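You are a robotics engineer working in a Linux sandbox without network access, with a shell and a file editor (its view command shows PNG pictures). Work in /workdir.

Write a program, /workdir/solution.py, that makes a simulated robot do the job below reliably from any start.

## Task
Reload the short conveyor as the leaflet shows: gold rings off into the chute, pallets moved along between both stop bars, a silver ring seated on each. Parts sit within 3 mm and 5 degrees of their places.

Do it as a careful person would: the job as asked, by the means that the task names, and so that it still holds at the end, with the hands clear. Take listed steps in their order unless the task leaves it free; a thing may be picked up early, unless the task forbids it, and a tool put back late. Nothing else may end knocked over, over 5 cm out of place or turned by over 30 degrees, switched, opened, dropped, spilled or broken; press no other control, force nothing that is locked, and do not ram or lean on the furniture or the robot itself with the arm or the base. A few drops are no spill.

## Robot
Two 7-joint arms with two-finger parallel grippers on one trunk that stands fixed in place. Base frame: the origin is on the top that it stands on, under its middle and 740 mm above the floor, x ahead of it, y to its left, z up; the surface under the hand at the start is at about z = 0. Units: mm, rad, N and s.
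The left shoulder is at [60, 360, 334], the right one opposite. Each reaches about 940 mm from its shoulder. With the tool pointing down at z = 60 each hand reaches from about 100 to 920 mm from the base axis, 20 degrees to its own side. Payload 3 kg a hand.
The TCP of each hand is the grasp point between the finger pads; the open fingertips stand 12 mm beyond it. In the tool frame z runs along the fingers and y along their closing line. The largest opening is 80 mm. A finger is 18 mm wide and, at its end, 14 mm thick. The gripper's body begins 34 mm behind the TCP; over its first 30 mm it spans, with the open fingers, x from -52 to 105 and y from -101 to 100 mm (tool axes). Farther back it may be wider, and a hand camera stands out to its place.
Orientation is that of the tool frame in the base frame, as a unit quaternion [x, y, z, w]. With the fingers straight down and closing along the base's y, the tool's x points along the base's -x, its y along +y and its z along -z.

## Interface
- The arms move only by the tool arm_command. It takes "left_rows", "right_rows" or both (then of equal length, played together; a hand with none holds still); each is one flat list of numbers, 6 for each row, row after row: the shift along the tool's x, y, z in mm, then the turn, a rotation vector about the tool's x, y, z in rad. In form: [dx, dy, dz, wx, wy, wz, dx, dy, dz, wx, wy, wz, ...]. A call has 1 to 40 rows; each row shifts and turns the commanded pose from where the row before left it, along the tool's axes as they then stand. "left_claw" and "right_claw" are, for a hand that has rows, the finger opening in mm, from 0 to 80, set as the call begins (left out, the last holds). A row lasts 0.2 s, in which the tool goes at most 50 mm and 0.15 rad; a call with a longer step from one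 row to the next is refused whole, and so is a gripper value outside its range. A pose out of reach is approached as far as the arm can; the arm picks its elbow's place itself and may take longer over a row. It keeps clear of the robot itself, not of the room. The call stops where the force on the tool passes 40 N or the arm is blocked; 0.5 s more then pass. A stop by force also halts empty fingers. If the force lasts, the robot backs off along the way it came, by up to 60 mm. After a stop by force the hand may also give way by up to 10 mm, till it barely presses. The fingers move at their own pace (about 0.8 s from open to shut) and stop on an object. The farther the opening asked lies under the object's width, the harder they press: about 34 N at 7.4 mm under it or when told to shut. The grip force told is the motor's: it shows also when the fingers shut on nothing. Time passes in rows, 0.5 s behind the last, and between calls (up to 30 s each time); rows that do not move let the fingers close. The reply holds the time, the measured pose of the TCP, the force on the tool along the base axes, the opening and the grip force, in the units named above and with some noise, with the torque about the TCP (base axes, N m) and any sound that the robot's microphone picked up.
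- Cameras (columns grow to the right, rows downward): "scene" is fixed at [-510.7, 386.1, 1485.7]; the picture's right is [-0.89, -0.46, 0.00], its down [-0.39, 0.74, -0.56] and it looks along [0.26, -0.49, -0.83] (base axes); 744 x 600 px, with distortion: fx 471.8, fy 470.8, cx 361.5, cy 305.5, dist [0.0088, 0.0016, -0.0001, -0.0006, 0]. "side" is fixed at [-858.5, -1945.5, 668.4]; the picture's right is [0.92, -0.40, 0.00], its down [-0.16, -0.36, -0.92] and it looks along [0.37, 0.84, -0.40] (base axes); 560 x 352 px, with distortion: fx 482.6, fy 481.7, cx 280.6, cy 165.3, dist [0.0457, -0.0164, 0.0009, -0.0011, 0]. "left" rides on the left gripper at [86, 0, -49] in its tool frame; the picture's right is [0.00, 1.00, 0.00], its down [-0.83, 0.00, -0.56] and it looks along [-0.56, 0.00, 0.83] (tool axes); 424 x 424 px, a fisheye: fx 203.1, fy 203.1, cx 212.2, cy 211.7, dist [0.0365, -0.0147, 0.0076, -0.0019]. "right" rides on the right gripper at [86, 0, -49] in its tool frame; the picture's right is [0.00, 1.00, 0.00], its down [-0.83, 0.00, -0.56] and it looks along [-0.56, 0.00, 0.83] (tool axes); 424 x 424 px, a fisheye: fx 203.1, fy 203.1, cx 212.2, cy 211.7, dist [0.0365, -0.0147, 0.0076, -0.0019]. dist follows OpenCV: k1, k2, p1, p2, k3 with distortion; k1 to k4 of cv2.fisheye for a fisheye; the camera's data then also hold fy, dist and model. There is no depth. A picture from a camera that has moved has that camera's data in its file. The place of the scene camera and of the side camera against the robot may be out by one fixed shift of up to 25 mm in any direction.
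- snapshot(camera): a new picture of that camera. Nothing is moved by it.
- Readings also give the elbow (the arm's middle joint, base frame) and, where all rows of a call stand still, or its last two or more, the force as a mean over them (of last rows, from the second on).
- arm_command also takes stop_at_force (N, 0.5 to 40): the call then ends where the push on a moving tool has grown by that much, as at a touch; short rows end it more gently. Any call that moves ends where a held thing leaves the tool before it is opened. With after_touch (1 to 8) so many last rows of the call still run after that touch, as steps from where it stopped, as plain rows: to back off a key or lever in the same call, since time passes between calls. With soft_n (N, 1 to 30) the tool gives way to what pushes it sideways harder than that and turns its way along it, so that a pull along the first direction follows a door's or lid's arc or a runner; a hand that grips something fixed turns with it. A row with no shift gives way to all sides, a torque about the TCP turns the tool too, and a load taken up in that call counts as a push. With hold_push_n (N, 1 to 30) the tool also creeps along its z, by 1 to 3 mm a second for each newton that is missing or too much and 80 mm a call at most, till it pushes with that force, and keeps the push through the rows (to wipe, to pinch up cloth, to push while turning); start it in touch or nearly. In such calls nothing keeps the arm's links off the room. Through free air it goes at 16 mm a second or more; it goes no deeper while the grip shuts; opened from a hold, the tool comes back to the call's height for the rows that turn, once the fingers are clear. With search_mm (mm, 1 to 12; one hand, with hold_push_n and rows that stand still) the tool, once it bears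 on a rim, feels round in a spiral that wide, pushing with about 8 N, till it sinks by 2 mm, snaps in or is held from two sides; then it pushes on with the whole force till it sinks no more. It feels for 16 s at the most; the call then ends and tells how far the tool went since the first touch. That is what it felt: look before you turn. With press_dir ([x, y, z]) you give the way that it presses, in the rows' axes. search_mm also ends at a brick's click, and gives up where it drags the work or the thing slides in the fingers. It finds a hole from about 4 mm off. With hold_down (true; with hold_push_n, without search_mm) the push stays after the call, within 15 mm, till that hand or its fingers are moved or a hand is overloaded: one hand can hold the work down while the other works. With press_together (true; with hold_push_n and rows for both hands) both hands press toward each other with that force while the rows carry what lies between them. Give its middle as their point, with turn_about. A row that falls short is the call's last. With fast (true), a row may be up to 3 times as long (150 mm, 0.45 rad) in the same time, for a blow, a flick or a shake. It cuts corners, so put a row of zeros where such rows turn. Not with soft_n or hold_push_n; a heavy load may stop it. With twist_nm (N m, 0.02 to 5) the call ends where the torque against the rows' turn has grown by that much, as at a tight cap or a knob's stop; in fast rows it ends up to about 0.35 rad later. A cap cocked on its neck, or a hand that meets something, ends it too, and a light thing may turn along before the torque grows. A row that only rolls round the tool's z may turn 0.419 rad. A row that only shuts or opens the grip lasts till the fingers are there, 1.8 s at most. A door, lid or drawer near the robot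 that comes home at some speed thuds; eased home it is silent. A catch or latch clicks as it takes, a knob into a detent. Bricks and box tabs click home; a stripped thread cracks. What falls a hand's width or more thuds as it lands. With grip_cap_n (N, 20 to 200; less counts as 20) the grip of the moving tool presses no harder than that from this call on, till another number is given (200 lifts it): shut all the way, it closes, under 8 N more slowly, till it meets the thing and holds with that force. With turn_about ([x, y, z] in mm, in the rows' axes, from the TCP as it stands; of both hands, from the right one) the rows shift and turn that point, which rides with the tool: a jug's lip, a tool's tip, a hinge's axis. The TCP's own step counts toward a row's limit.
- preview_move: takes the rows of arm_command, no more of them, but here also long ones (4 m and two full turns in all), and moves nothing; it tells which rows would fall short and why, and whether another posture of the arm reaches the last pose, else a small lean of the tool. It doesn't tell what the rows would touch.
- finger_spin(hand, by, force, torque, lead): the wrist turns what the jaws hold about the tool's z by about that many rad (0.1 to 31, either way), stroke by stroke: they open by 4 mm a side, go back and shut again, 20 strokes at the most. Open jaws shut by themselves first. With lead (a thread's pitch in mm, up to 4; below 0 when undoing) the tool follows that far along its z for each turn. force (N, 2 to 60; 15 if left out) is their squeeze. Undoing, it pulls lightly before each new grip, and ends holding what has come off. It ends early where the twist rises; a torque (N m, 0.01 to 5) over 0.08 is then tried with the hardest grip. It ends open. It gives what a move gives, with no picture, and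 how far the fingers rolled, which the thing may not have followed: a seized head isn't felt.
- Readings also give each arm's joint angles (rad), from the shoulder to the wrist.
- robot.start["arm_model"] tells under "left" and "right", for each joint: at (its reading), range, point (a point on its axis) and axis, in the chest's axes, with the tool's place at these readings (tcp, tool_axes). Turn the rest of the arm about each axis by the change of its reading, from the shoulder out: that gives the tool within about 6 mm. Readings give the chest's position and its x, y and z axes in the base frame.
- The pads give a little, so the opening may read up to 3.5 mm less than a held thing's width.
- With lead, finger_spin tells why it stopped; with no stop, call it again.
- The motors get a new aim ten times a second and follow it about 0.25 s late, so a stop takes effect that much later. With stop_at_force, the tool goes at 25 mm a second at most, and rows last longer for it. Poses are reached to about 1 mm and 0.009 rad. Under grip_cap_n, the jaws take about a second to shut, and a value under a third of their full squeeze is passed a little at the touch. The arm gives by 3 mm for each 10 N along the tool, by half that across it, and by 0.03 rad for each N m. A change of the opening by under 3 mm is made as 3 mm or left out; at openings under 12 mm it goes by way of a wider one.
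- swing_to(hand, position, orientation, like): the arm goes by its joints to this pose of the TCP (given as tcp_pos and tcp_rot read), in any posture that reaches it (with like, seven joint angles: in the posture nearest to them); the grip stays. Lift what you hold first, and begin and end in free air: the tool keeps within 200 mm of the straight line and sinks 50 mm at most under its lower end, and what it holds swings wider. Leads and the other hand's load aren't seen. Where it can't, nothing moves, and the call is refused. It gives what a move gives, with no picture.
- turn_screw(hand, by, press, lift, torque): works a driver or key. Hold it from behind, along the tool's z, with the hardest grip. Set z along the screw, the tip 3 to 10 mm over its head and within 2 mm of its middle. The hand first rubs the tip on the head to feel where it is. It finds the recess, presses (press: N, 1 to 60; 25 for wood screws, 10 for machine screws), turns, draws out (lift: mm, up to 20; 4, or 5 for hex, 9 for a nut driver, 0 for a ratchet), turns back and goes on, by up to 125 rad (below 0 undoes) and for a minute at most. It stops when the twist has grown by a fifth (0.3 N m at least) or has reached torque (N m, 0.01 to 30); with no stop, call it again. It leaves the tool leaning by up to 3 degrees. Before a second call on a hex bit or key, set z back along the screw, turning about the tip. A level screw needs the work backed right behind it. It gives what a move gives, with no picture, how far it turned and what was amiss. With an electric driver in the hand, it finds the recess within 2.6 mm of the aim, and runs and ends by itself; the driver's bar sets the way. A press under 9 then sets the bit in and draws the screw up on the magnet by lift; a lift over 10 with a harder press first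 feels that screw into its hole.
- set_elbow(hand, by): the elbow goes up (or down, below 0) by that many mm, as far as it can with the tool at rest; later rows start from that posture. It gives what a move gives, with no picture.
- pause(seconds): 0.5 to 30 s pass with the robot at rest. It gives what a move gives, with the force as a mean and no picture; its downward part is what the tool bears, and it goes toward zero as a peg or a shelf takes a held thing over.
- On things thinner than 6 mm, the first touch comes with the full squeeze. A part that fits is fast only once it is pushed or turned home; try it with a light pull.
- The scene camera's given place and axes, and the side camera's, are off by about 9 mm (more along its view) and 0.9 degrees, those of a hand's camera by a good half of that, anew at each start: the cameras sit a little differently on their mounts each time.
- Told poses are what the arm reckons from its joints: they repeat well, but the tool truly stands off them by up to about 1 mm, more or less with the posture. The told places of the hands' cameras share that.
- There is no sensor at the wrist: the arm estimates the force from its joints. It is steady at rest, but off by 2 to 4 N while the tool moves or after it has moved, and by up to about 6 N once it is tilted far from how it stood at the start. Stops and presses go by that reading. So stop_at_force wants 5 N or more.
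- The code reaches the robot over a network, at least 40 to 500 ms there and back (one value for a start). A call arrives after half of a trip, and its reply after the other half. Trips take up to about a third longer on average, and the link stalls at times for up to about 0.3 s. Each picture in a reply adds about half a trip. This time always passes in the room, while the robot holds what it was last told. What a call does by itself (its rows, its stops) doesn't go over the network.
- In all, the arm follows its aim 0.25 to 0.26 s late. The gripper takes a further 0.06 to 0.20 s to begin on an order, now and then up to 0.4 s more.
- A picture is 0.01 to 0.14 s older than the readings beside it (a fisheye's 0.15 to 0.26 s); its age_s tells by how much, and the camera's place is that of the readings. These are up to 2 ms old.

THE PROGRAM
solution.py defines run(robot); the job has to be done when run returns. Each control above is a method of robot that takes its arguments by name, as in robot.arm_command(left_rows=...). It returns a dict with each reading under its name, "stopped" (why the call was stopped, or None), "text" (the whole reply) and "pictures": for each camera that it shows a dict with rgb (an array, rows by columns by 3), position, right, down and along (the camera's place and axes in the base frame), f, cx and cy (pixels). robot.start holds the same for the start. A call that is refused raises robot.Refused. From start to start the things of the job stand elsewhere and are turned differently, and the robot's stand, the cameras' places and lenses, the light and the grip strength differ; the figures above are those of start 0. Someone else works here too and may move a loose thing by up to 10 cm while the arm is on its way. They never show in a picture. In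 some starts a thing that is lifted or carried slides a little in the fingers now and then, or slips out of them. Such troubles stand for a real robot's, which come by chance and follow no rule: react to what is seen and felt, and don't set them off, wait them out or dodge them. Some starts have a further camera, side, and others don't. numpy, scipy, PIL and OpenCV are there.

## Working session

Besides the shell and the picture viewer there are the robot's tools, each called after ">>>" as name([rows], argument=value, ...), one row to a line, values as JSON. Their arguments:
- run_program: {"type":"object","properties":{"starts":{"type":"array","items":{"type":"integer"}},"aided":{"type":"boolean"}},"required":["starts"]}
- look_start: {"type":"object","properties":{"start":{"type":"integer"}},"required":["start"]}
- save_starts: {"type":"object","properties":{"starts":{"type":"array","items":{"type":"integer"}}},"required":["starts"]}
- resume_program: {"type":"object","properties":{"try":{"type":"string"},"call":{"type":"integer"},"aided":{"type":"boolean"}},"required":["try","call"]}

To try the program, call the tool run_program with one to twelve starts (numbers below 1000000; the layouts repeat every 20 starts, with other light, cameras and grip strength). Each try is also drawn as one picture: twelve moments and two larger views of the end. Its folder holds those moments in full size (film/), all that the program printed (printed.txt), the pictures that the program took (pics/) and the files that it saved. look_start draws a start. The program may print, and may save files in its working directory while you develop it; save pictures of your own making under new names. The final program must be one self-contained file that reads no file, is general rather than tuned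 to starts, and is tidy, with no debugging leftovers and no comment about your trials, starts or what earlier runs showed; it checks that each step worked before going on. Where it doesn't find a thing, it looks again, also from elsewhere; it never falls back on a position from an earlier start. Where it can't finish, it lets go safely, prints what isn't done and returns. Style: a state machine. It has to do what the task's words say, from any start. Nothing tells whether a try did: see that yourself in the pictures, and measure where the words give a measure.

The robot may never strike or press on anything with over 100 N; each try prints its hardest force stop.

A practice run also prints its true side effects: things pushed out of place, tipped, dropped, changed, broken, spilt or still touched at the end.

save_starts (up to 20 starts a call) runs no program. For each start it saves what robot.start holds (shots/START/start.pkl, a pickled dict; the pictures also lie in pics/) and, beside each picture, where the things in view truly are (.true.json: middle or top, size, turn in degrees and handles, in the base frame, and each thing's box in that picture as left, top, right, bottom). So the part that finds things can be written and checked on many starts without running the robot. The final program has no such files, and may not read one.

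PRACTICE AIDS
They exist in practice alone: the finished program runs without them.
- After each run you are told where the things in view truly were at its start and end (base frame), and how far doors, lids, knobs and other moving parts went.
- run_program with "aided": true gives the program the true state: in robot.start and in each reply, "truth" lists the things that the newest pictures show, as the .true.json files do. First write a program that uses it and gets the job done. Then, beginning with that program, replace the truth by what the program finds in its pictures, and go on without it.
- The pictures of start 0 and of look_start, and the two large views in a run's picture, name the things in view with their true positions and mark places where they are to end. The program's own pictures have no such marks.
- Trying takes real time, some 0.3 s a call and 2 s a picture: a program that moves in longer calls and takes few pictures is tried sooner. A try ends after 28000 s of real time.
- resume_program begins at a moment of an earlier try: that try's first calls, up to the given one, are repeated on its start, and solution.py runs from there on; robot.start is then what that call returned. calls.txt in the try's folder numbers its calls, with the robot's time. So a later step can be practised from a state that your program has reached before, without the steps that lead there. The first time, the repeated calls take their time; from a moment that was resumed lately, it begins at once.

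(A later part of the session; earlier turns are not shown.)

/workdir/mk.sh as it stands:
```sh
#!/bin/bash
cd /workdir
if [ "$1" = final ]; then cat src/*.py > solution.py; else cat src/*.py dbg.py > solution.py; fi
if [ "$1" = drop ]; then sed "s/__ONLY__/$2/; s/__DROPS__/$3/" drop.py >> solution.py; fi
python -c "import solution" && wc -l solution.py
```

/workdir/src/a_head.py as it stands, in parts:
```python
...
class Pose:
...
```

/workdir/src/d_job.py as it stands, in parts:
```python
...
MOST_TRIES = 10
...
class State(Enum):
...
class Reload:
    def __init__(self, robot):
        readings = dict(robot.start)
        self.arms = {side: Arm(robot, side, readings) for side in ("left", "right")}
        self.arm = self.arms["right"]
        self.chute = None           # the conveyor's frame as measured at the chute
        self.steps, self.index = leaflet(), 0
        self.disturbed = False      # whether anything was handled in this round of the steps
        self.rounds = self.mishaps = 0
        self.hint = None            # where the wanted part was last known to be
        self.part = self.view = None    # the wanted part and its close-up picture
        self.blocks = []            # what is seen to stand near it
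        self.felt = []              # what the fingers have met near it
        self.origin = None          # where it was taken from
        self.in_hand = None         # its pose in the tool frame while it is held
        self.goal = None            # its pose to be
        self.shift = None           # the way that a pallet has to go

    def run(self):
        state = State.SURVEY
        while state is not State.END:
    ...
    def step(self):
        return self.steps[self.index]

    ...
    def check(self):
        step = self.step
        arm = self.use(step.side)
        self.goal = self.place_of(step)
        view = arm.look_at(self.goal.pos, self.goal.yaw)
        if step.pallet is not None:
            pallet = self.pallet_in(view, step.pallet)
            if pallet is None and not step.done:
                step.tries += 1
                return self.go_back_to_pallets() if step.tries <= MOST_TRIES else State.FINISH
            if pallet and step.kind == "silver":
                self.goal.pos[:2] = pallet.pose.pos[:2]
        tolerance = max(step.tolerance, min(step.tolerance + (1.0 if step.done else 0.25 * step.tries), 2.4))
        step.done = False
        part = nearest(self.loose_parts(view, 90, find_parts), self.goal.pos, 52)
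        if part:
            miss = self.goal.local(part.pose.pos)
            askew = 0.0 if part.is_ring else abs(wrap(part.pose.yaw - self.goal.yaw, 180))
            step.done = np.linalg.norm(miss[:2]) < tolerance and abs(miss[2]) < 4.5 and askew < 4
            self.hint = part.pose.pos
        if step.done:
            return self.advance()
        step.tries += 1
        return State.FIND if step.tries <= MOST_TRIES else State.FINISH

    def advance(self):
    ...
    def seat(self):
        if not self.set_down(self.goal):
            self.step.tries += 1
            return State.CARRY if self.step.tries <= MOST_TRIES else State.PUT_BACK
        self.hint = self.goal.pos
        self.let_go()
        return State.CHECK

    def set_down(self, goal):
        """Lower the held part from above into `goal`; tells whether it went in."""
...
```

```bash
cd /workdir && cat runs/013_start4/log.txt | cut -c1-200
```

```text
[0] survey 0 -> CALIBRATE L1 
[11] calibrate 0 -> FIND_CHUTE L14 left [-3.1 -2.4 13. ] [257.5   9.5   0.2] 0.03 right [4.  0.6 3.3] [258.1   9.5  -0.1] 0.04
[58] find_chute 0 -> CHECK L15 [257.1   8.8   0.1] 0.02
[63] check 0 -> FIND L16 
[65] find 0 -> GRASP L20 gold [  0.1 334.4 108.6] tilt 0 yaw -0 roll 0 ERR [-0.5 -1.1 -0.3] tt 0
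[78] grasp 0 -> CARRY L21 gold [ -0.2 334.6 108.1] tilt 0 yaw -0 roll 0 ERR [-0.9 -0.9 -0.7] tt 0 tcp-top [-0.   0.4  2.5] w 56.6
[92] carry 0 EXC Slipped  tool [323.5 345.4 135.6] w 0.0 look 21
gold ring 1 into the chute: the part slipped out
[96] recover 0 -> CHECK L21 
[97] check 0 -> FIND L22 
[100] find 0 -> GRASP L26 gold [ 72.7 339.4  86. ] tilt 37 yaw 0 roll 0 ERR [ 5.  -1.1 -0.8] tt 37
[114] grasp 0 -> CARRY L27 gold [ 72.6 339.3  86.8] tilt 37 yaw 0 roll 0 ERR [ 4.9 -1.2 -0. ] tt 37 tcp-top [0.1 0.1 0.3] w 57.9
[126] carry 0 -> SEAT L27 
      held moved [0.  0.  0.8] tilt 0.4 over goal [-0.6 -0.3 34.7] ERR [-0.5  2.5  1.8] tt 1 w 57.9
[131] seat 0 -> CHECK L28 
[139] check 0 -> FIND L29 miss [ 3.1 -0.5 -0.1] tilt 0.0 ERR [-0.5 -1.4  0. ] tt 0
[142] find 0 -> GRASP L33 gold [124.4 334.3  71.4] tilt 0 yaw -0 roll 0 ERR [-0.2 -1.1 -0.4] tt 0
[156] grasp 0 -> CARRY L34 gold [124.2 334.3  71. ] tilt 0 yaw 60 roll 0 ERR [-0.5 -1.1 -0.8] tt 0 tcp-top [ 0.2 -0.4  4.3] w 57.6
[168] carry 0 EXC Slipped  tool [381.2 343.5 116.9] w 0.0 look 34
gold ring 1 into the chute: the part slipped out
[170] recover 0 -> CHECK L34 
[171] check 0 -> FIND L35 miss [ 3.8 -1.3 -0.5] tilt 0.0 ERR [-1.2 -1.1 -0.4] tt 0
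[177] find 0 -> GRASP L39 gold [123.8 333.5  71.5] tilt 0 yaw -0 roll 0 ERR [-0.9 -0.9 -0.4] tt 0
[191] grasp 0 -> CARRY L40 gold [123.2 333.3  71.8] tilt 0 yaw 60 roll 0 ERR [-1.4 -1.1 -0. ] tt 0 tcp-top [-0.4  0.3  4.1] w 57.5
[206] carry 0 -> SEAT L40 
      held moved [0.  0.  2.1] tilt 0.1 over goal [-0.6 -0.6 36. ] ERR [0.5 1.1 2.1] tt 0 w 57.5
      feel 8 left [0.1 0.4 0.4] F [0.0, 0.9, -3.5] stop
[213] seat 0 -> CHECK L41 
[224] check 0 -> CHECK L42 miss [ 1.8 -0.3 -0.2] tilt 0.0 ERR [-0.2 -1.  -0.1] tt 0
[226] check 1 -> FIND L43 
[228] find 1 -> GRASP L47 gold [  0.1 224.5 108.7] tilt 0 yaw 0 roll 0 ERR [-0.5 -0.9 -0.1] tt 0
[242] grasp 1 -> CARRY L48 gold [ -0.3 224.4 108.1] tilt 0 yaw 0 roll 0 ERR [-0.9 -1.  -0.8] tt 0 tcp-top [ 0.1 -0.6  0.5] w 56.6
[251] carry 1 -> SEAT L48 
      held moved [0.  0.  2.8] tilt 0.1 over goal [ 1.  -0.2 37.1] ERR [0.1 0.8 2.3] tt 0 w 56.6
[256] seat 1 -> CHECK L49 
[265] check 1 -> CHECK L50 miss [ 0.8 -0.6 -1.2] tilt 0.0 ERR [-0.5 -0.8 -1.1] tt 0
[267] check 2 -> FIND L51 
[270] find 2 -> GRASP L55 gold [  0.1 114.6 108.3] tilt 0 yaw -0 roll 0 ERR [-0.5 -0.8 -0.5] tt 0
[284] grasp 2 -> CARRY L56 gold [ -0.2 114.6 108.2] tilt 0 yaw -0 roll 0 ERR [-0.8 -0.8 -0.6] tt 0 tcp-top [ 0.3 -0.1  1.1] w 56.6
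[294] carry 2 -> SEAT L56 
      held moved [0. 0. 3.] tilt 0.1 over goal [ 0.9 -0.3 37.2] ERR [0.  0.1 2.3] tt 0 w 56.6
[299] seat 2 -> CHECK L57 
[309] check 2 -> FIND L58 miss [ 2.2 -0.4 -0.7] tilt 0.0 ERR [-0.3 -0.8 -0.6] tt 0
[311] find 2 -> GRASP L62 gold [124.6 213.7  71.7] tilt 0 yaw -0 roll 0 ERR [-0.  -0.7 -0.1] tt 0
[326] grasp 2 -> CARRY L63 gold [124.3 213.6  70.9] tilt 0 yaw 45 roll 0 ERR [-0.3 -0.8 -0.9] tt 0 tcp-top [ 0.1 -0.1  3.6] w 57.5
[340] carry 2 -> SEAT L63 
      held moved [ 0.   0.  -3.5] tilt 0.2 over goal [ 0.6  0.4 30. ] ERR [-0.3  0.8 -3.9] tt 1 w 56.9
[347] seat 2 -> CHECK L64 
[357] check 2 -> FIND L65 miss [ 2.1 -0.6 -1.2] tilt 0.0 ERR [-0.5 -0.8 -1.1] tt 0
[359] find 2 -> GRASP L69 gold [124.2 213.8  71.6] tilt 0 yaw -0 roll 0 ERR [-0.4 -0.6 -0.2] tt 0
[373] grasp 2 -> CARRY L70 gold [124.1 213.7  70.8] tilt 0 yaw 45 roll 0 ERR [-0.5 -0.7 -1.1] tt 0 tcp-top [0.4 0.2 4.1] w 57.7
[383] carry 2 -> SEAT L70 
      held moved [0.  0.  3.3] tilt 0.2 over goal [ 0.1 -0.  37.4] ERR [0.2 1.3 2.5] tt 0 w 57.7
[390] seat 2 -> CHECK L71 
[400] check 2 -> FIND L72 miss [ 2.4 -1.2 -1. ] tilt 0.0 ERR [-1.1 -1.1 -0.9] tt 0
[402] find 2 -> GRASP L76 gold [123.8 213.5  71.3] tilt 0 yaw 0 roll 0 ERR [-0.8 -0.9 -0.5] tt 0
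[416] grasp 2 -> CARRY L77 gold [123.7 213.4  70.6] tilt 0 yaw 45 roll 0 ERR [-0.9 -1.  -1.2] tt 0 tcp-top [-0.5 -0.2  3.7] w 57.7
[428] carry 2 -> SEAT L77 
      held moved [0.  0.  3.4] tilt 0.3 over goal [-0.  -0.1 37.6] ERR [0.1 0.2 2.7] tt 0 w 57.7
[435] seat 2 -> CHECK L78 
[445] check 2 -> CHECK L79 miss [ 1.6  0.1 -0.9] tilt 0.0 ERR [-0.8 -1.3 -0.7] tt 0
[447] check 3 -> FIND L80 
[453] find 3 -> GRASP L84 red [160.2  58.2  41.9] tilt 0 yaw -0 roll 0 ERR [ 0.3 -0.2 -0.2] tt 0
[466] grasp 3 -> CARRY L85 red [160.2  58.3  41.4] tilt 0 yaw -0 roll 0 ERR [ 0.3 -0.1 -0.7] tt 0 tcp-top [ 0.2  0.5 -2.8] w 15.9
[480] carry 3 -> SEAT L85 
      held moved [ 0.   0.  -0.5] tilt 0.2 over goal [ 0.6  0.7 33.6] ERR [ 0.9  0.2 -1.5] tt 0 w 15.9
      feel 8 left [0.8 0.6 9.4] F [0.5, 1.5, -2.1] stop
      held moved [0.  0.  0.1] tilt 0.3 over goal [0.4 0.1 8.2] ERR [ 0.7 -0.4 -0.9] tt 0 w 15.9
      press {'soft_n': 2} moved [ 0.1  0.4 -9.2] F [0.6, 0.2, 8.3]
      held moved [ 0.   0.  -0.5] tilt 0.1 over goal [ 0.5  0.5 -1.5] ERR [ 0.8  0.  -1.6] tt 0 w 15.9
[489] seat 3 -> CHECK L88 
[504] check 3 -> CHECK L89 miss [ 0.2  0.1 -1. ] tilt 0.0 ERR [ 0.5 -0.3 -1.1] tt 0
[507] check 4 -> FIND L90 
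[514] find 4 -> GRASP L92 pallet [ -1.3 332.8  74. ] tilt 0 yaw -0 roll 0 ERR [ 0.1 -0.6  0.2] tt 0
[521] grasp 4 -> SLIDE L93 pallet [ -1.3 332.8  74.4] tilt 0 yaw 0 roll 0 ERR [ 0.  -0.6  0.6] tt 0 tcp-top [ 0.2 -0.2 30. ] w 21.7
[529] slide 4 -> CHECK L93 
[542] check 4 -> CHECK L94 miss [-0.5 -1.3  0. ] tilt 0.0 ERR [ 0.  -0.8  0.2] tt 0
[544] check 5 -> FIND L95 miss [1.9 4.  0. ] tilt 0.0 ERR [ 1.2 -0.2 -0.1] tt 0
[550] find 5 -> GRASP L96 pallet [   1.9 -280.7   74. ] tilt 0 yaw -0 roll 0 ERR [ 1.2 -0.2 -0.1] tt 0
[552] grasp 5 -> SLIDE L97 pallet [   1.9 -280.8   73.5] tilt 0 yaw 0 roll 0 ERR [ 1.2 -0.3 -0.6] tt 0 tcp-top [-0.2  0.2 30.7] w 21.7
[561] slide 5 -> CHECK L97 
[565] check 5 -> CHECK L98 miss [-0.3 -0.   0. ] tilt 0.0 ERR [ 1.  -0.2 -0.1] tt 0
[568] check 6 -> FIND L99 miss [1.4 3.8 0. ] tilt 0.0 ERR [ 0.7 -0.1 -0.1] tt 0
[571] find 6 -> GRASP L100 pallet [   1.3 -176.8   74. ] tilt 0 yaw 0 roll 0 ERR [ 0.6 -0.2 -0.1] tt 0
[573] grasp 6 -> SLIDE L101 pallet [   1.4 -176.8   73.4] tilt 0 yaw 0 roll 0 ERR [ 0.6 -0.3 -0.7] tt 0 tcp-top [-0.1  0.3 29.1] w 21.8
[585] slide 6 -> CHECK L101 
[588] check 6 -> CHECK L102 miss [-0.4  0.2  0. ] tilt 0.0 ERR [ 0.9  0.3 -0.1] tt 0
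[590] check 7 -> FIND L103 miss [-0.   3.6  0. ] tilt 0.0 ERR [ 1.1 -0.  -0.1] tt 0
[593] find 7 -> GRASP L104 pallet [ -0.3 -72.5  74. ] tilt 0 yaw 0 roll 0 ERR [ 0.8  0.1 -0.1] tt 0
[595] grasp 7 -> SLIDE L105 pallet [ -0.2 -72.5  73.2] tilt 0 yaw 0 roll 0 ERR [ 1.  -0.  -0.9] tt 0 tcp-top [ 0.2 -0.7 29.1] w 21.8
[605] slide 7 -> CHECK L105 
[609] check 7 -> CHECK L106 miss [ 0.  -0.5  0. ] tilt 0.0 ERR [ 0.2 -0.1 -0.1] tt 0
[612] check 8 -> FIND L107 
[614] find 8 -> GRASP L111 yellow [160.2   2.1  41.5] tilt 0 yaw 0 roll 0 ERR [ 0.4 -0.2 -0.6] tt 0
[627] grasp 8 -> CARRY L112 yellow [160.1   2.1  41.3] tilt 0 yaw 0 roll 0 ERR [ 0.3 -0.3 -0.8] tt 0 tcp-top [-0.1  0.2  0.9] w 15.7
      held moved [ 0.   0.  -0.2] tilt 0.0 over goal [70.6 -0.4 63.3] ERR [ 0.8  0.1 -0.8] tt 0 w 15.7
[638] carry 8 -> SEAT L113 
      held moved [ 0.   0.  -0.1] tilt 0.0 over goal [-0.6 -0.4 33.6] ERR [ 0.6  0.1 -1.5] tt 0 w 15.7
[646] seat 8 -> CHECK L114 
[654] check 8 -> CHECK L115 miss [-0.1  0.9 -1. ] tilt 0.0 ERR [ 0.  -0.6 -1.1] tt 0
[656] check 9 -> FIND L116 
[659] find 9 -> GRASP L121 silver [ 135.1 -253.3   25. ] tilt 0 yaw -0 roll 0 ERR [ 0.4 -0.7 -1.2] tt 0
[677] grasp 9 -> CARRY L122 silver [ 135.  -253.    24.8] tilt 0 yaw -0 roll 0 ERR [ 0.3 -0.4 -1.4] tt 0 tcp-top [-0.  -0.1  1.6] w 57.5
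      held moved [ 0.   0.  -0.3] tilt 0.1 over goal [70.3 -0.3 24.8] ERR [ 0.1  0.3 -1.3] tt 0 w 57.5
[688] carry 9 -> SEAT L123 
      held moved [0.  0.  0.6] tilt 0.4 over goal [-0.1  0.5 34.4] ERR [ 0.7  0.1 -0.7] tt 0 w 57.5
      feel 8 left [-0.3 -0.   1. ] F [0.4, 0.6, -3.2] stop
[695] seat 9 -> CHECK L124 
[703] check 9 -> CHECK L125 miss [-0.6 -0.1  0.4] tilt 0.0 ERR [ 0.7 -0.7  0.3] tt 0
[705] check 10 -> FIND L126 
[708] find 10 -> GRASP L130 silver [ 126.7 -163.5   25.3] tilt 0 yaw 0 roll 0 ERR [-0.1  0.2 -0.8] tt 0
[722] grasp 10 -> CARRY L131 silver [ 126.3 -163.    25.4] tilt 0 yaw 0 roll 0 ERR [-0.4  0.6 -0.7] tt 0 tcp-top [-0.3  0.5  1.4] w 57.3
      held moved [ 0.   0.  -0.6] tilt 0.0 over goal [70.2  0.4 23.6] ERR [-0.   0.1 -1.5] tt 0 w 57.2
[734] carry 10 -> SEAT L132 
      held moved [0.  0.  0.5] tilt 0.1 over goal [ 0.2 -0.7 34.3] ERR [-0.  -0.  -0.8] tt 0 w 57.2
[742] seat 10 -> CHECK L133 
[751] check 10 -> CHECK L134 miss [-0.4 -0.2 -0.5] tilt 0.0 ERR [ 0.1 -0.7 -0.6] tt 0
[753] check 11 -> FIND L135 
[756] find 11 -> GRASP L139 silver [ 143.4 -343.    24.9] tilt 0 yaw -0 roll 0 ERR [ 0.7 -0.4 -1.2] tt 0
[770] grasp 11 -> CARRY L140 silver [ 143.1 -342.6   24.1] tilt 0 yaw -0 roll 0 ERR [ 0.5  0.  -2.1] tt 0 tcp-top [ 0.5 -0.1  1.7] w 57.3
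      held moved [0.  0.  0.6] tilt 0.2 over goal [69.   0.2 26.3] ERR [ 0.3 -0.2 -0.8] tt 0 w 57.2
[780] carry 11 -> SEAT L141 
      held moved [0.  0.  0.8] tilt 0.2 over goal [-0.4 -0.2 34.7] ERR [ 0.6  0.6 -0.4] tt 0 w 57.2
      feel 8 left [0.  0.1 1.9] F [0.4, -0.2, -3.1] stop
[790] seat 11 -> CHECK L142 
[799] check 11 -> CHECK L143 miss [-0.7 -0.1 -0.3] tilt 0.0 ERR [ 0.1 -0.6 -0.5] tt 0
[801] check 0 -> CHECK L144 miss [ 2.1 -0.6  0.3] tilt 0.0 ERR [-0.5 -1.4  0.4] tt 0
[808] check 1 -> CHECK L145 miss [ 1.  -1.1 -0.9] tilt 0.0 ERR [-0.9 -0.9 -0.8] tt 0
[811] check 2 -> CHECK L146 miss [ 1.7 -0.  -1. ] tilt 0.0 ERR [-0.9 -1.3 -0.9] tt 0
[813] check 3 -> CHECK L147 miss [ 0.3 -0.2 -0.9] tilt 0.0 ERR [ 0.7 -0.7 -1. ] tt 0
[819] check 4 -> CHECK L148 miss [ 0.4 -5.6  0. ] tilt 0.0 ERR [-0.  -1.2  0.2] tt 0
[825] check 5 -> CHECK L149 miss [-0.1 -0.2  0. ] tilt 0.0 ERR [ 1.2 -0.4 -0.1] tt 0
[832] check 6 -> CHECK L150 miss [ 0.4 -0.5  0. ] tilt 0.0 ERR [ 0.6 -0.3 -0.1] tt 0
[834] check 7 -> CHECK L151 miss [ 0.7 -0.7  0. ] tilt 0.0 ERR [ 0.9 -0.2 -0.1] tt 0
[837] check 8 -> CHECK L152 miss [ 0.2  0.7 -0.5] tilt 0.0 ERR [ 0.4 -0.8 -0.6] tt 0
[839] check 9 -> CHECK L153 miss [-0.6 -0.2  0.5] tilt 0.0 ERR [ 0.4 -0.8  0.3] tt 0
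[842] check 10 -> CHECK L154 miss [-0.4 -0.2 -0.5] tilt 0.0 ERR [ 0.2 -0.6 -0.6] tt 0
[845] check 11 -> FINISH L155 miss [-0.7 -0.1 -0.7] tilt 0.0 ERR [ 0.1 -0.5 -0.9] tt 0
[848] finish 0 -> END L155 
The conveyor is reloaded.
```

```bash
cd /workdir && for s in 0 5 9; do echo == $s; grep -E "calibrate|find_chute|check [012] .*miss|EXC|feel|press|unreach" runs/013_start$s/log.txt | cut -c1-170; done
```

```text
== 0
[14] calibrate 0 -> FIND_CHUTE L14 left [ 2.2 -1.3  0.4] [307.3  60.2   0.1] -0.02 right [ 2.5 -2.5  7.3] [307.6  59.1  -0.2] -0.03
[71] find_chute 0 -> CHECK L15 [307.2  60.    0.1] -0.03
      feel 8 left [-0.3 -0.   1.1] F [0.3, 0.4, -4.6] stop
[127] check 0 -> FIND L23 miss [ 1.4 -1.3 -0.8] tilt 0.0 ERR [-1.   0.6 -0.8] tt 0
[176] check 0 -> CHECK L30 miss [-0.  -0.4 -0.9] tilt 0.0 ERR [-1.2  0.1 -0.8] tt 0
[225] check 1 -> CHECK L38 miss [ 0.9 -1.2 -1.1] tilt 0.0 ERR [-1.   0.5 -1. ] tt 0
[278] check 2 -> CHECK L46 miss [ 1.3 -0.9 -0.8] tilt 0.0 ERR [-0.7  0.4 -0.7] tt 0
      feel 8 left [ 0.1  0.4 11.2] F [-0.9, 1.9, -1.3] stop
      press {'soft_n': 2} moved [ 0.1  0.3 -9.5] F [-2.1, 2.0, 11.5]
      feel 8 left [-0.5  0.3  7. ] F [0.0, 0.2, -2.4] stop
      feel 8 left [0.2 0.3 1.7] F [-1.7, 1.1, 3.2] 
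      feel 8 left [-0.4  0.3  2.1] F [-0.6, 0.7, -2.9] stop
[686] check 0 -> CHECK L113 miss [-0.1 -0.3 -0.3] tilt 0.0 ERR [-1.1  0.1 -0.2] tt 0
[695] check 1 -> CHECK L114 miss [ 0.8 -1.1  0. ] tilt 0.0 ERR [-0.9  0.6  0.1] tt 0
[698] check 2 -> CHECK L115 miss [ 1.1 -1.2 -0.3] tilt 0.0 ERR [-1.   0.6 -0.3] tt 0
== 5
[11] calibrate 0 -> FIND_CHUTE L14 left [-4.1 -1.   3.1] [257.9  11.1  -0. ] -0.01 right [ 5.2  0.  -3. ] [256.9  10.6  -0.2] -0.01
[66] find_chute 0 -> CHECK L15 [257.8  10.8  -0.1] 0.01
[115] check 0 -> CHECK L23 miss [-0.7 -0.2 -0.1] tilt 0.0 ERR [-0.4  0.5 -0.2] tt 0
[167] check 1 -> CHECK L31 miss [-0.5  0.2  0. ] tilt 0.0 ERR [ 0.   0.6 -0.1] tt 0
[215] check 2 -> CHECK L39 miss [ 0.2 -0.4 -0. ] tilt 0.0 ERR [ 0.5  1.2 -0.1] tt 0
      feel 8 left [ 0.5 -0.3 11. ] F [0.0, 0.4, 0.7] stop
      press {'soft_n': 2} moved [-0.1 -0.2 -9.6] F [-2.7, 0.0, 9.5]
      feel 8 left [ 0.1 -0.5  1.5] F [0.2, -0.7, -0.8] stop
      feel 8 left [-0.4  0.1  1.5] F [1.7, -1.8, -1.1] stop
      feel 8 left [-0.6  0.1  1. ] F [0.4, -0.1, -1.7] stop
[612] check 0 -> CHECK L104 miss [-1.  -0.1  0.3] tilt 0.0 ERR [-0.3  0.8  0.2] tt 0
[620] check 1 -> CHECK L105 miss [-0.2  0.1  0. ] tilt 0.0 ERR [-0.1  0.4 -0.1] tt 0
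[622] check 2 -> CHECK L106 miss [ 0.  -0.5 -0.1] tilt 0.0 ERR [ 0.4  1.4 -0.2] tt 0
== 9
[10] calibrate 0 -> FIND_CHUTE L14 left [-4.9  0.4  8.9] [309.1 -39.1  -0.2] -0.03 right [ 0.6 -6.7  6. ] [307.  -39.6   0. ] -0.03
[61] find_chute 0 -> CHECK L15 [308.4 -39.6  -0.2] -0.03
[105] check 0 -> CHECK L23 miss [-0.5  1.3 -1.1] tilt 0.0 ERR [ 0.7  0.9 -1.3] tt 0
[147] check 1 -> CHECK L31 miss [ 0.1  0.3 -0.9] tilt 0.0 ERR [ 0.7  0.6 -1.1] tt 0
[193] check 2 -> CHECK L39 miss [ 0.6  0.1 -1.2] tilt 0.0 ERR [ 0.4  0.5 -1.4] tt 0
      feel 8 left [ 0.1 -0.2  1.6] F [-0.6, -2.9, 0.1] stop
      feel 8 left [ 0.1 -0.7  2.2] F [0.1, -1.9, -2.3] stop
      feel 8 left [0.6 0.1 2.1] F [1.4, -2.9, -2.7] stop
      feel 8 left [-0.5  0.2  2.1] F [0.1, -1.8, -2.6] stop
[546] check 0 -> CHECK L105 miss [-0.8  1.2 -0.9] tilt 0.0 ERR [ 0.6  1.2 -1.1] tt 0
[553] check 1 -> CHECK L106 miss [ 0.   0.3 -0.7] tilt 0.0 ERR [ 0.7  0.7 -1. ] tt 0
[556] check 2 -> CHECK L107 miss [ 0.6 -0.2 -0.5] tilt 0.0 ERR [ 0.1  0.5 -0.8] tt 0
[627] check 0 -> CHECK L123 miss [-0.8  1.1 -0.1] tilt 0.0 ERR [ 0.5  1.2 -0.4] tt 0
[635] check 1 -> CHECK L124 miss [ 0.3  0.3 -0.6] tilt 0.0 ERR [ 0.7  0.5 -0.9] tt 0
[637] check 2 -> CHECK L125 miss [ 0.9  0.1 -1.9] tilt 0.0 ERR [ 0.5  0.1 -2.1] tt 0
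```

```bash
cd /workdir && sed -n '/^\[5[4-9][0-9]\]/,/^\[630/p' runs/013_start9/log.txt | cut -c1-170 | head -30
```

```text
[544] check 11 -> CHECK L104 miss [-0.9 -0.3 -1.6] tilt 0.0 ERR [-1.6  0.6 -1.6] tt 0
[546] check 0 -> CHECK L105 miss [-0.8  1.2 -0.9] tilt 0.0 ERR [ 0.6  1.2 -1.1] tt 0
[553] check 1 -> CHECK L106 miss [ 0.   0.3 -0.7] tilt 0.0 ERR [ 0.7  0.7 -1. ] tt 0
[556] check 2 -> CHECK L107 miss [ 0.6 -0.2 -0.5] tilt 0.0 ERR [ 0.1  0.5 -0.8] tt 0
[558] check 3 -> CHECK L108 miss [ 0.7  0.6 -0.6] tilt 0.0 ERR [-0.4  1.  -0.6] tt 0
[564] check 4 -> CHECK L109 miss [ 0.3 -2.   0. ] tilt 0.0 ERR [ 1.4  0.8 -0.2] tt 0
[570] check 5 -> CHECK L110 miss [0.3 0.5 0. ] tilt 0.0 ERR [-0.8  1.2  0. ] tt 0
[576] check 6 -> FIND L111 miss [1.5 1.4 0. ] tilt 0.0 ERR [-0.6  0.4  0. ] tt 0
[579] find 6 -> GRASP L112 pallet [   1.2 -178.7   74. ] tilt 0 yaw -0 roll 0 ERR [-0.9  0.7  0. ] tt 0
[581] grasp 6 -> SLIDE L113 silver [   0.3 -178.9  107.4] tilt 0 yaw 0 roll 0 ERR [-1.8  0.5 -1.6] tt 0 tcp-top [-0.1 -0.2  0. ] w 57.7
[591] slide 6 -> CHECK L113 
[594] check 6 -> CHECK L114 miss [0.3 0.6 0. ] tilt 0.0 ERR [-0.8  0.6  0. ] tt 0
[596] check 7 -> FIND L115 miss [0.7 2.6 0. ] tilt 0.0 ERR [-0.3  0.9  0. ] tt 0
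[599] find 7 -> GRASP L116 pallet [  0.6 -73.3  74. ] tilt 0 yaw -0 roll 0 ERR [-0.4  1.   0. ] tt 0
[601] grasp 7 -> SLIDE L117 silver [ -0.5 -73.5 107.6] tilt 0 yaw 0 roll 0 ERR [-1.5  0.9 -1.4] tt 0 tcp-top [-0.1 -0.4  1.4] w 57.7
[611] slide 7 -> CHECK L117 
[614] check 7 -> CHECK L118 miss [-0.   0.5  0. ] tilt 0.0 ERR [-0.1  0.7  0. ] tt 0
[616] check 8 -> CHECK L119 miss [ 0.4  0.8 -1. ] tilt 0.0 ERR [-0.6  1.1 -1. ] tt 0
[619] check 9 -> CHECK L120 miss [-0.9 -0.3 -1.6] tilt 0.0 ERR [-1.5  1.1 -1.6] tt 0
[622] check 10 -> CHECK L121 miss [-0.9 -0.4 -1. ] tilt 0.0 ERR [-0.9  1.1 -1. ] tt 0
[625] check 11 -> CHECK L122 miss [-0.8 -0.5 -0.9] tilt 0.0 ERR [-0.8  0.1 -0.9] tt 0
[627] check 0 -> CHECK L123 miss [-0.8  1.1 -0.1] tilt 0.0 ERR [ 0.5  1.2 -0.4] tt 0
[635] check 1 -> CHECK L124 miss [ 0.3  0.3 -0.6] tilt 0.0 ERR [ 0.7  0.5 -0.9] tt 0
[637] check 2 -> CHECK L125 miss [ 0.9  0.1 -1.9] tilt 0.0 ERR [ 0.5  0.1 -2.1] tt 0
[639] check 3 -> CHECK L126 miss [ 0.5  0.3 -0.4] tilt 0.0 ERR [-0.7  0.7 -0.4] tt 0
[646] check 4 -> CHECK L127 miss [-0.4 -4.1  0. ] tilt 0.0 ERR [ 1.7  0.8 -0.2] tt 0
[652] check 5 -> CHECK L128 miss [0.3 0.8 0. ] tilt 0.0 ERR [-0.8  1.4  0. ] tt 0
[658] check 6 -> CHECK L129 miss [0.4 0.4 0. ] tilt 0.0 ERR [-0.7  0.4  0. ] tt 0
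[660] check 7 -> CHECK L130 miss [0.1 0.4 0. ] tilt 0.0 ERR [0.  0.7 0. ] tt 0
[663] check 8 -> CHECK L131 miss [ 0.6  0.6 -0.8] tilt 0.0 ERR [-0.4  1.  -0.8] tt 0
```

```bash
cd /workdir && python - <<'EOF'
p='src/d_job.py'; s=open(p).read()
def rep(a,b):
    global s
    assert s.count(a)==1,(s.count(a),a)
    s=s.replace(a,b)
rep('''        self.shift = None           # the way that a pallet has to go
''','''        self.shift = None           # the way that a pallet has to go
        self.drift = np.zeros(3)    # how far beside their aim the rings come to lie in the chute
        self.just_seated = False
''')
rep('''            self.hint = part.pose.pos
        if step.done:
''','''            self.hint = part.pose.pos
            if self.just_seated and step.kind == "gold" and np.linalg.norm(miss) < 5:
                self.drift[:2] += 0.7 * (part.pose.pos - self.goal.pos)[:2]
        self.just_seated = False
        if step.done:
''')
rep('''        if not self.set_down(self.goal):
            self.step.tries += 1
            return State.CARRY if self.step.tries <= MOST_TRIES else State.PUT_BACK
        self.hint = self.goal.pos
''','''        aim = Pose(self.goal.pos - self.drift, self.goal.rot) if self.step.kind == "gold" else self.goal
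        if not self.set_down(aim):
            self.step.tries += 1
            return State.CARRY if self.step.tries <= MOST_TRIES else State.PUT_BACK
        self.hint, self.just_seated = self.goal.pos, True
''')
open(p,'w').write(s)
EOF
./mk.sh drop "(3,)" 2
```

```text
1448 solution.py
```

>>> run_program(starts=[3,7,1,10], aided=true)

```text
start 3: the program ran to its end; ended at 174 s after 174 calls; force stops 0; side effects: none; picture: runs/014_start3/film.png
truly, at the start (base frame, mm): gold hub ring middle [308.0, 75.0, 98.0], turned 180.0 degrees; small pallet middle [308.0, 75.0, 71.0], turned -90.0 degrees; silver hub ring middle [420.0, -164.0, 15.0], turned -169.0 degrees; gold hub ring middle [308.0, 185.0, 98.0], turned 180.0 degrees; small pallet middle [308.0, 185.0, 71.0], turned -90.0 degrees; silver hub ring middle [438.0, -252.0, 15.0], turned -169.0 degrees; gold hub ring middle [308.0, 295.0, 98.0], turned 180.0 degrees; small pallet middle [308.0, 295.0, 71.0], turned -90.0 degrees; silver hub ring middle [455.0, -340.0, 15.0], turned -169.0 degrees; red stop bar middle [468.0, 18.0, 24.0], turned -90.0 degrees; yellow stop bar middle [468.0, -38.0, 24.0], turned -90.0 degrees; conveyor leaflet middle [642.0, -40.0, 133.0], turned -90.0 degrees; blank tray middle [438.0, -252.0, 6.0], turned -79.0 degrees; accordion spring middle [362.0, -519.0, 15.0], turned -90.0 degrees
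truly, at the end (base frame, mm): gold hub ring middle [308.0, 75.0, 98.0], turned 180.0 degrees; small pallet middle [308.0, 75.0, 71.0], turned -90.0 degrees; silver hub ring middle [420.0, -164.0, 15.0], turned -169.0 degrees; gold hub ring middle [308.0, 185.0, 98.0], turned 180.0 degrees; small pallet middle [308.0, 185.0, 71.0], turned -90.0 degrees; silver hub ring middle [438.0, -252.0, 15.0], turned -169.0 degrees; gold hub ring middle [308.0, 295.0, 98.0], turned 180.0 degrees; small pallet middle [308.0, 295.0, 71.0], turned -90.0 degrees; silver hub ring middle [455.0, -340.0, 15.0], turned -169.0 degrees; red stop bar middle [308.0, -385.0, 66.0], turned -90.0 degrees; yellow stop bar middle [468.0, -38.0, 24.0], turned -90.0 degrees; accordion spring middle [362.0, -519.0, 15.0], turned -90.0 degrees; accordion spring middle [318.0, -519.0, 15.0], turned -90.0 degrees; accordion spring middle [362.0, -563.0, 15.0], turned -90.0 degrees; accordion spring middle [274.0, -519.0, 15.0], turned -90.0 degrees; accordion spring middle [318.0, -563.0, 15.0], turned -90.0 degrees
red stop bar into its holes: the part slipped out
red stop bar into its holes: the part slipped out
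The conveyor is reloaded.

start 7: the program ran to its end; ended at 609 s after 538 calls; force stops 0; side effects: none; picture: runs/014_start7/film.png
truly, at the start (base frame, mm): gold hub ring middle [308.0, 125.0, 98.0], turned 180.0 degrees; small pallet middle [308.0, 125.0, 71.0], turned -90.0 degrees; silver hub ring middle [474.0, -160.0, 15.0], turned 174.0 degrees; gold hub ring middle [308.0, 235.0, 98.0], turned 180.0 degrees; small pallet middle [308.0, 235.0, 71.0], turned -90.0 degrees; silver hub ring middle [464.0, -249.0, 15.0], turned 174.0 degrees; gold hub ring middle [308.0, 345.0, 98.0], turned 180.0 degrees; small pallet middle [308.0, 345.0, 71.0], turned -90.0 degrees; silver hub ring middle [454.0, -339.0, 15.0], turned 174.0 degrees; red stop bar middle [468.0, 68.0, 24.0], turned -90.0 degrees; yellow stop bar middle [468.0, 12.0, 24.0], turned -90.0 degrees; blank tray middle [464.0, -249.0, 6.0], turned -96.0 degrees; conveyor leaflet middle [642.0, 10.0, 133.0], turned -90.0 degrees; accordion spring middle [362.0, -469.0, 15.0], turned -90.0 degrees; accordion spring middle [318.0, -469.0, 15.0], turned -90.0 degrees
truly, at the end (base frame, mm): gold hub ring middle [308.0, 125.0, 98.0], turned 180.0 degrees; small pallet middle [308.0, 125.0, 71.0], turned -90.0 degrees; silver hub ring middle [474.0, -160.0, 15.0], turned 174.0 degrees; gold hub ring middle [308.0, 235.0, 98.0], turned 180.0 degrees; small pallet middle [308.0, 235.0, 71.0], turned -90.0 degrees; silver hub ring middle [464.0, -249.0, 15.0], turned 174.0 degrees; gold hub ring middle [308.0, 345.0, 98.0], turned 180.0 degrees; small pallet middle [308.0, 345.0, 71.0], turned -90.0 degrees; silver hub ring middle [454.0, -339.0, 15.0], turned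 174.0 degrees; red stop bar middle [363.0, -88.0, 118.0], turned 145.0 degrees; yellow stop bar middle [468.0, 12.0, 24.0], turned -90.0 degrees; accordion spring middle [362.0, -469.0, 15.0], turned -90.0 degrees; accordion spring middle [318.0, -469.0, 15.0], turned -90.0 degrees; accordion spring middle [362.0, -513.0, 15.0], turned -90.0 degrees; accordion spring middle [318.0, -513.0, 15.0], turned -90.0 degrees; accordion spring middle [274.0, -469.0, 15.0], turned -90.0 degrees
red stop bar into its holes: the part slipped out
Not done: red stop bar into its holes

start 1: the program ran to its end; ended at 211 s after 174 calls; force stops 0; side effects: none; picture: runs/014_start1/film.png
truly, at the start (base frame, mm): gold hub ring middle [308.0, 175.0, 98.0], turned 180.0 degrees; small pallet middle [308.0, 175.0, 71.0], turned -90.0 degrees; silver hub ring middle [455.0, -126.0, 15.0], turned -179.0 degrees; gold hub ring middle [308.0, 285.0, 98.0], turned 180.0 degrees; small pallet middle [308.0, 285.0, 71.0], turned -90.0 degrees; silver hub ring middle [456.0, -216.0, 15.0], turned -179.0 degrees; gold hub ring middle [308.0, 395.0, 98.0], turned 180.0 degrees; small pallet middle [308.0, 395.0, 71.0], turned -90.0 degrees; silver hub ring middle [458.0, -306.0, 15.0], turned -179.0 degrees; red stop bar middle [468.0, 118.0, 24.0], turned -90.0 degrees; yellow stop bar middle [468.0, 62.0, 24.0], turned -90.0 degrees; conveyor leaflet middle [642.0, 60.0, 133.0], turned -90.0 degrees; blank tray middle [456.0, -216.0, 6.0], turned -89.0 degrees
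truly, at the end (base frame, mm): gold hub ring middle [308.0, 175.0, 98.0], turned 180.0 degrees; small pallet middle [308.0, 175.0, 71.0], turned -90.0 degrees; silver hub ring middle [455.0, -126.0, 15.0], turned -179.0 degrees; gold hub ring middle [308.0, 285.0, 98.0], turned 180.0 degrees; small pallet middle [308.0, 285.0, 71.0], turned -90.0 degrees; silver hub ring middle [456.0, -216.0, 15.0], turned -179.0 degrees; gold hub ring middle [308.0, 395.0, 98.0], turned 180.0 degrees; small pallet middle [308.0, 395.0, 71.0], turned -90.0 degrees; silver hub ring middle [458.0, -306.0, 15.0], turned -179.0 degrees; red stop bar middle [308.0, -285.0, 66.0], turned -90.0 degrees; yellow stop bar middle [468.0, 62.0, 24.0], turned -90.0 degrees; accordion spring middle [362.0, -463.0, 15.0], turned -90.0 degrees; accordion spring middle [318.0, -419.0, 15.0], turned -90.0 degrees; accordion spring middle [318.0, -463.0, 15.0], turned -90.0 degrees; clutch roller middle [362.0, -507.0, 15.0], turned 180.0 degrees; clutch roller middle [318.0, -507.0, 15.0], turned 180.0 degrees
red stop bar into its holes: the part slipped out
red stop bar into its holes: the part slipped out
The conveyor is reloaded.

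start 10: the program ran to its end; ended at 244 s after 220 calls; force stops 0; side effects: none; picture: runs/014_start10/film.png
truly, at the start (base frame, mm): gold hub ring middle [308.0, 175.0, 98.0], turned 180.0 degrees; small pallet middle [308.0, 175.0, 71.0], turned -90.0 degrees; silver hub ring middle [469.0, -128.0, 15.0], turned -180.0 degrees; gold hub ring middle [308.0, 285.0, 98.0], turned 180.0 degrees; small pallet middle [308.0, 285.0, 71.0], turned -90.0 degrees; silver hub ring middle [470.0, -218.0, 15.0], turned -180.0 degrees; gold hub ring middle [308.0, 395.0, 98.0], turned 180.0 degrees; small pallet middle [308.0, 395.0, 71.0], turned -90.0 degrees; silver hub ring middle [470.0, -308.0, 15.0], turned -180.0 degrees; red stop bar middle [468.0, 118.0, 24.0], turned -90.0 degrees; yellow stop bar middle [468.0, 62.0, 24.0], turned -90.0 degrees; conveyor leaflet middle [642.0, 60.0, 133.0], turned -90.0 degrees; blank tray middle [470.0, -218.0, 6.0], turned -90.0 degrees; accordion spring middle [362.0, -419.0, 15.0], turned -90.0 degrees
truly, at the end (base frame, mm): gold hub ring middle [308.0, 175.0, 98.0], turned 180.0 degrees; small pallet middle [308.0, 175.0, 71.0], turned -90.0 degrees; silver hub ring middle [469.0, -128.0, 15.0], turned -180.0 degrees; gold hub ring middle [308.0, 285.0, 98.0], turned 180.0 degrees; small pallet middle [308.0, 285.0, 71.0], turned -90.0 degrees; silver hub ring middle [470.0, -218.0, 15.0], turned -180.0 degrees; gold hub ring middle [308.0, 395.0, 98.0], turned 180.0 degrees; small pallet middle [308.0, 395.0, 71.0], turned -90.0 degrees; silver hub ring middle [470.0, -308.0, 15.0], turned -180.0 degrees; red stop bar middle [331.0, -79.0, 78.0], turned -57.0 degrees; yellow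 stop bar middle [468.0, 62.0, 24.0], turned -90.0 degrees; blank tray middle [470.0, -218.0, 6.0], turned -90.0 degrees; accordion spring middle [362.0, -419.0, 15.0], turned -90.0 degrees; accordion spring middle [318.0, -419.0, 15.0], turned -90.0 degrees; accordion spring middle [274.0, -419.0, 15.0], turned -90.0 degrees; accordion spring middle [362.0, -463.0, 15.0], turned -90.0 degrees
red stop bar into its holes: the part slipped out
turn_up: the pose is out of reach
check: the pose is out of reach
check: the pose is out of reach
check: the pose is out of reach
check: the pose is out of reach
check: the pose is out of reach
check: the pose is out of reach
check: the pose is out of reach
check: the pose is out of reach
check: the pose is out of reach
check: the pose is out of reach
finish: the pose is out of reach
Not done: red stop bar into its holes
```

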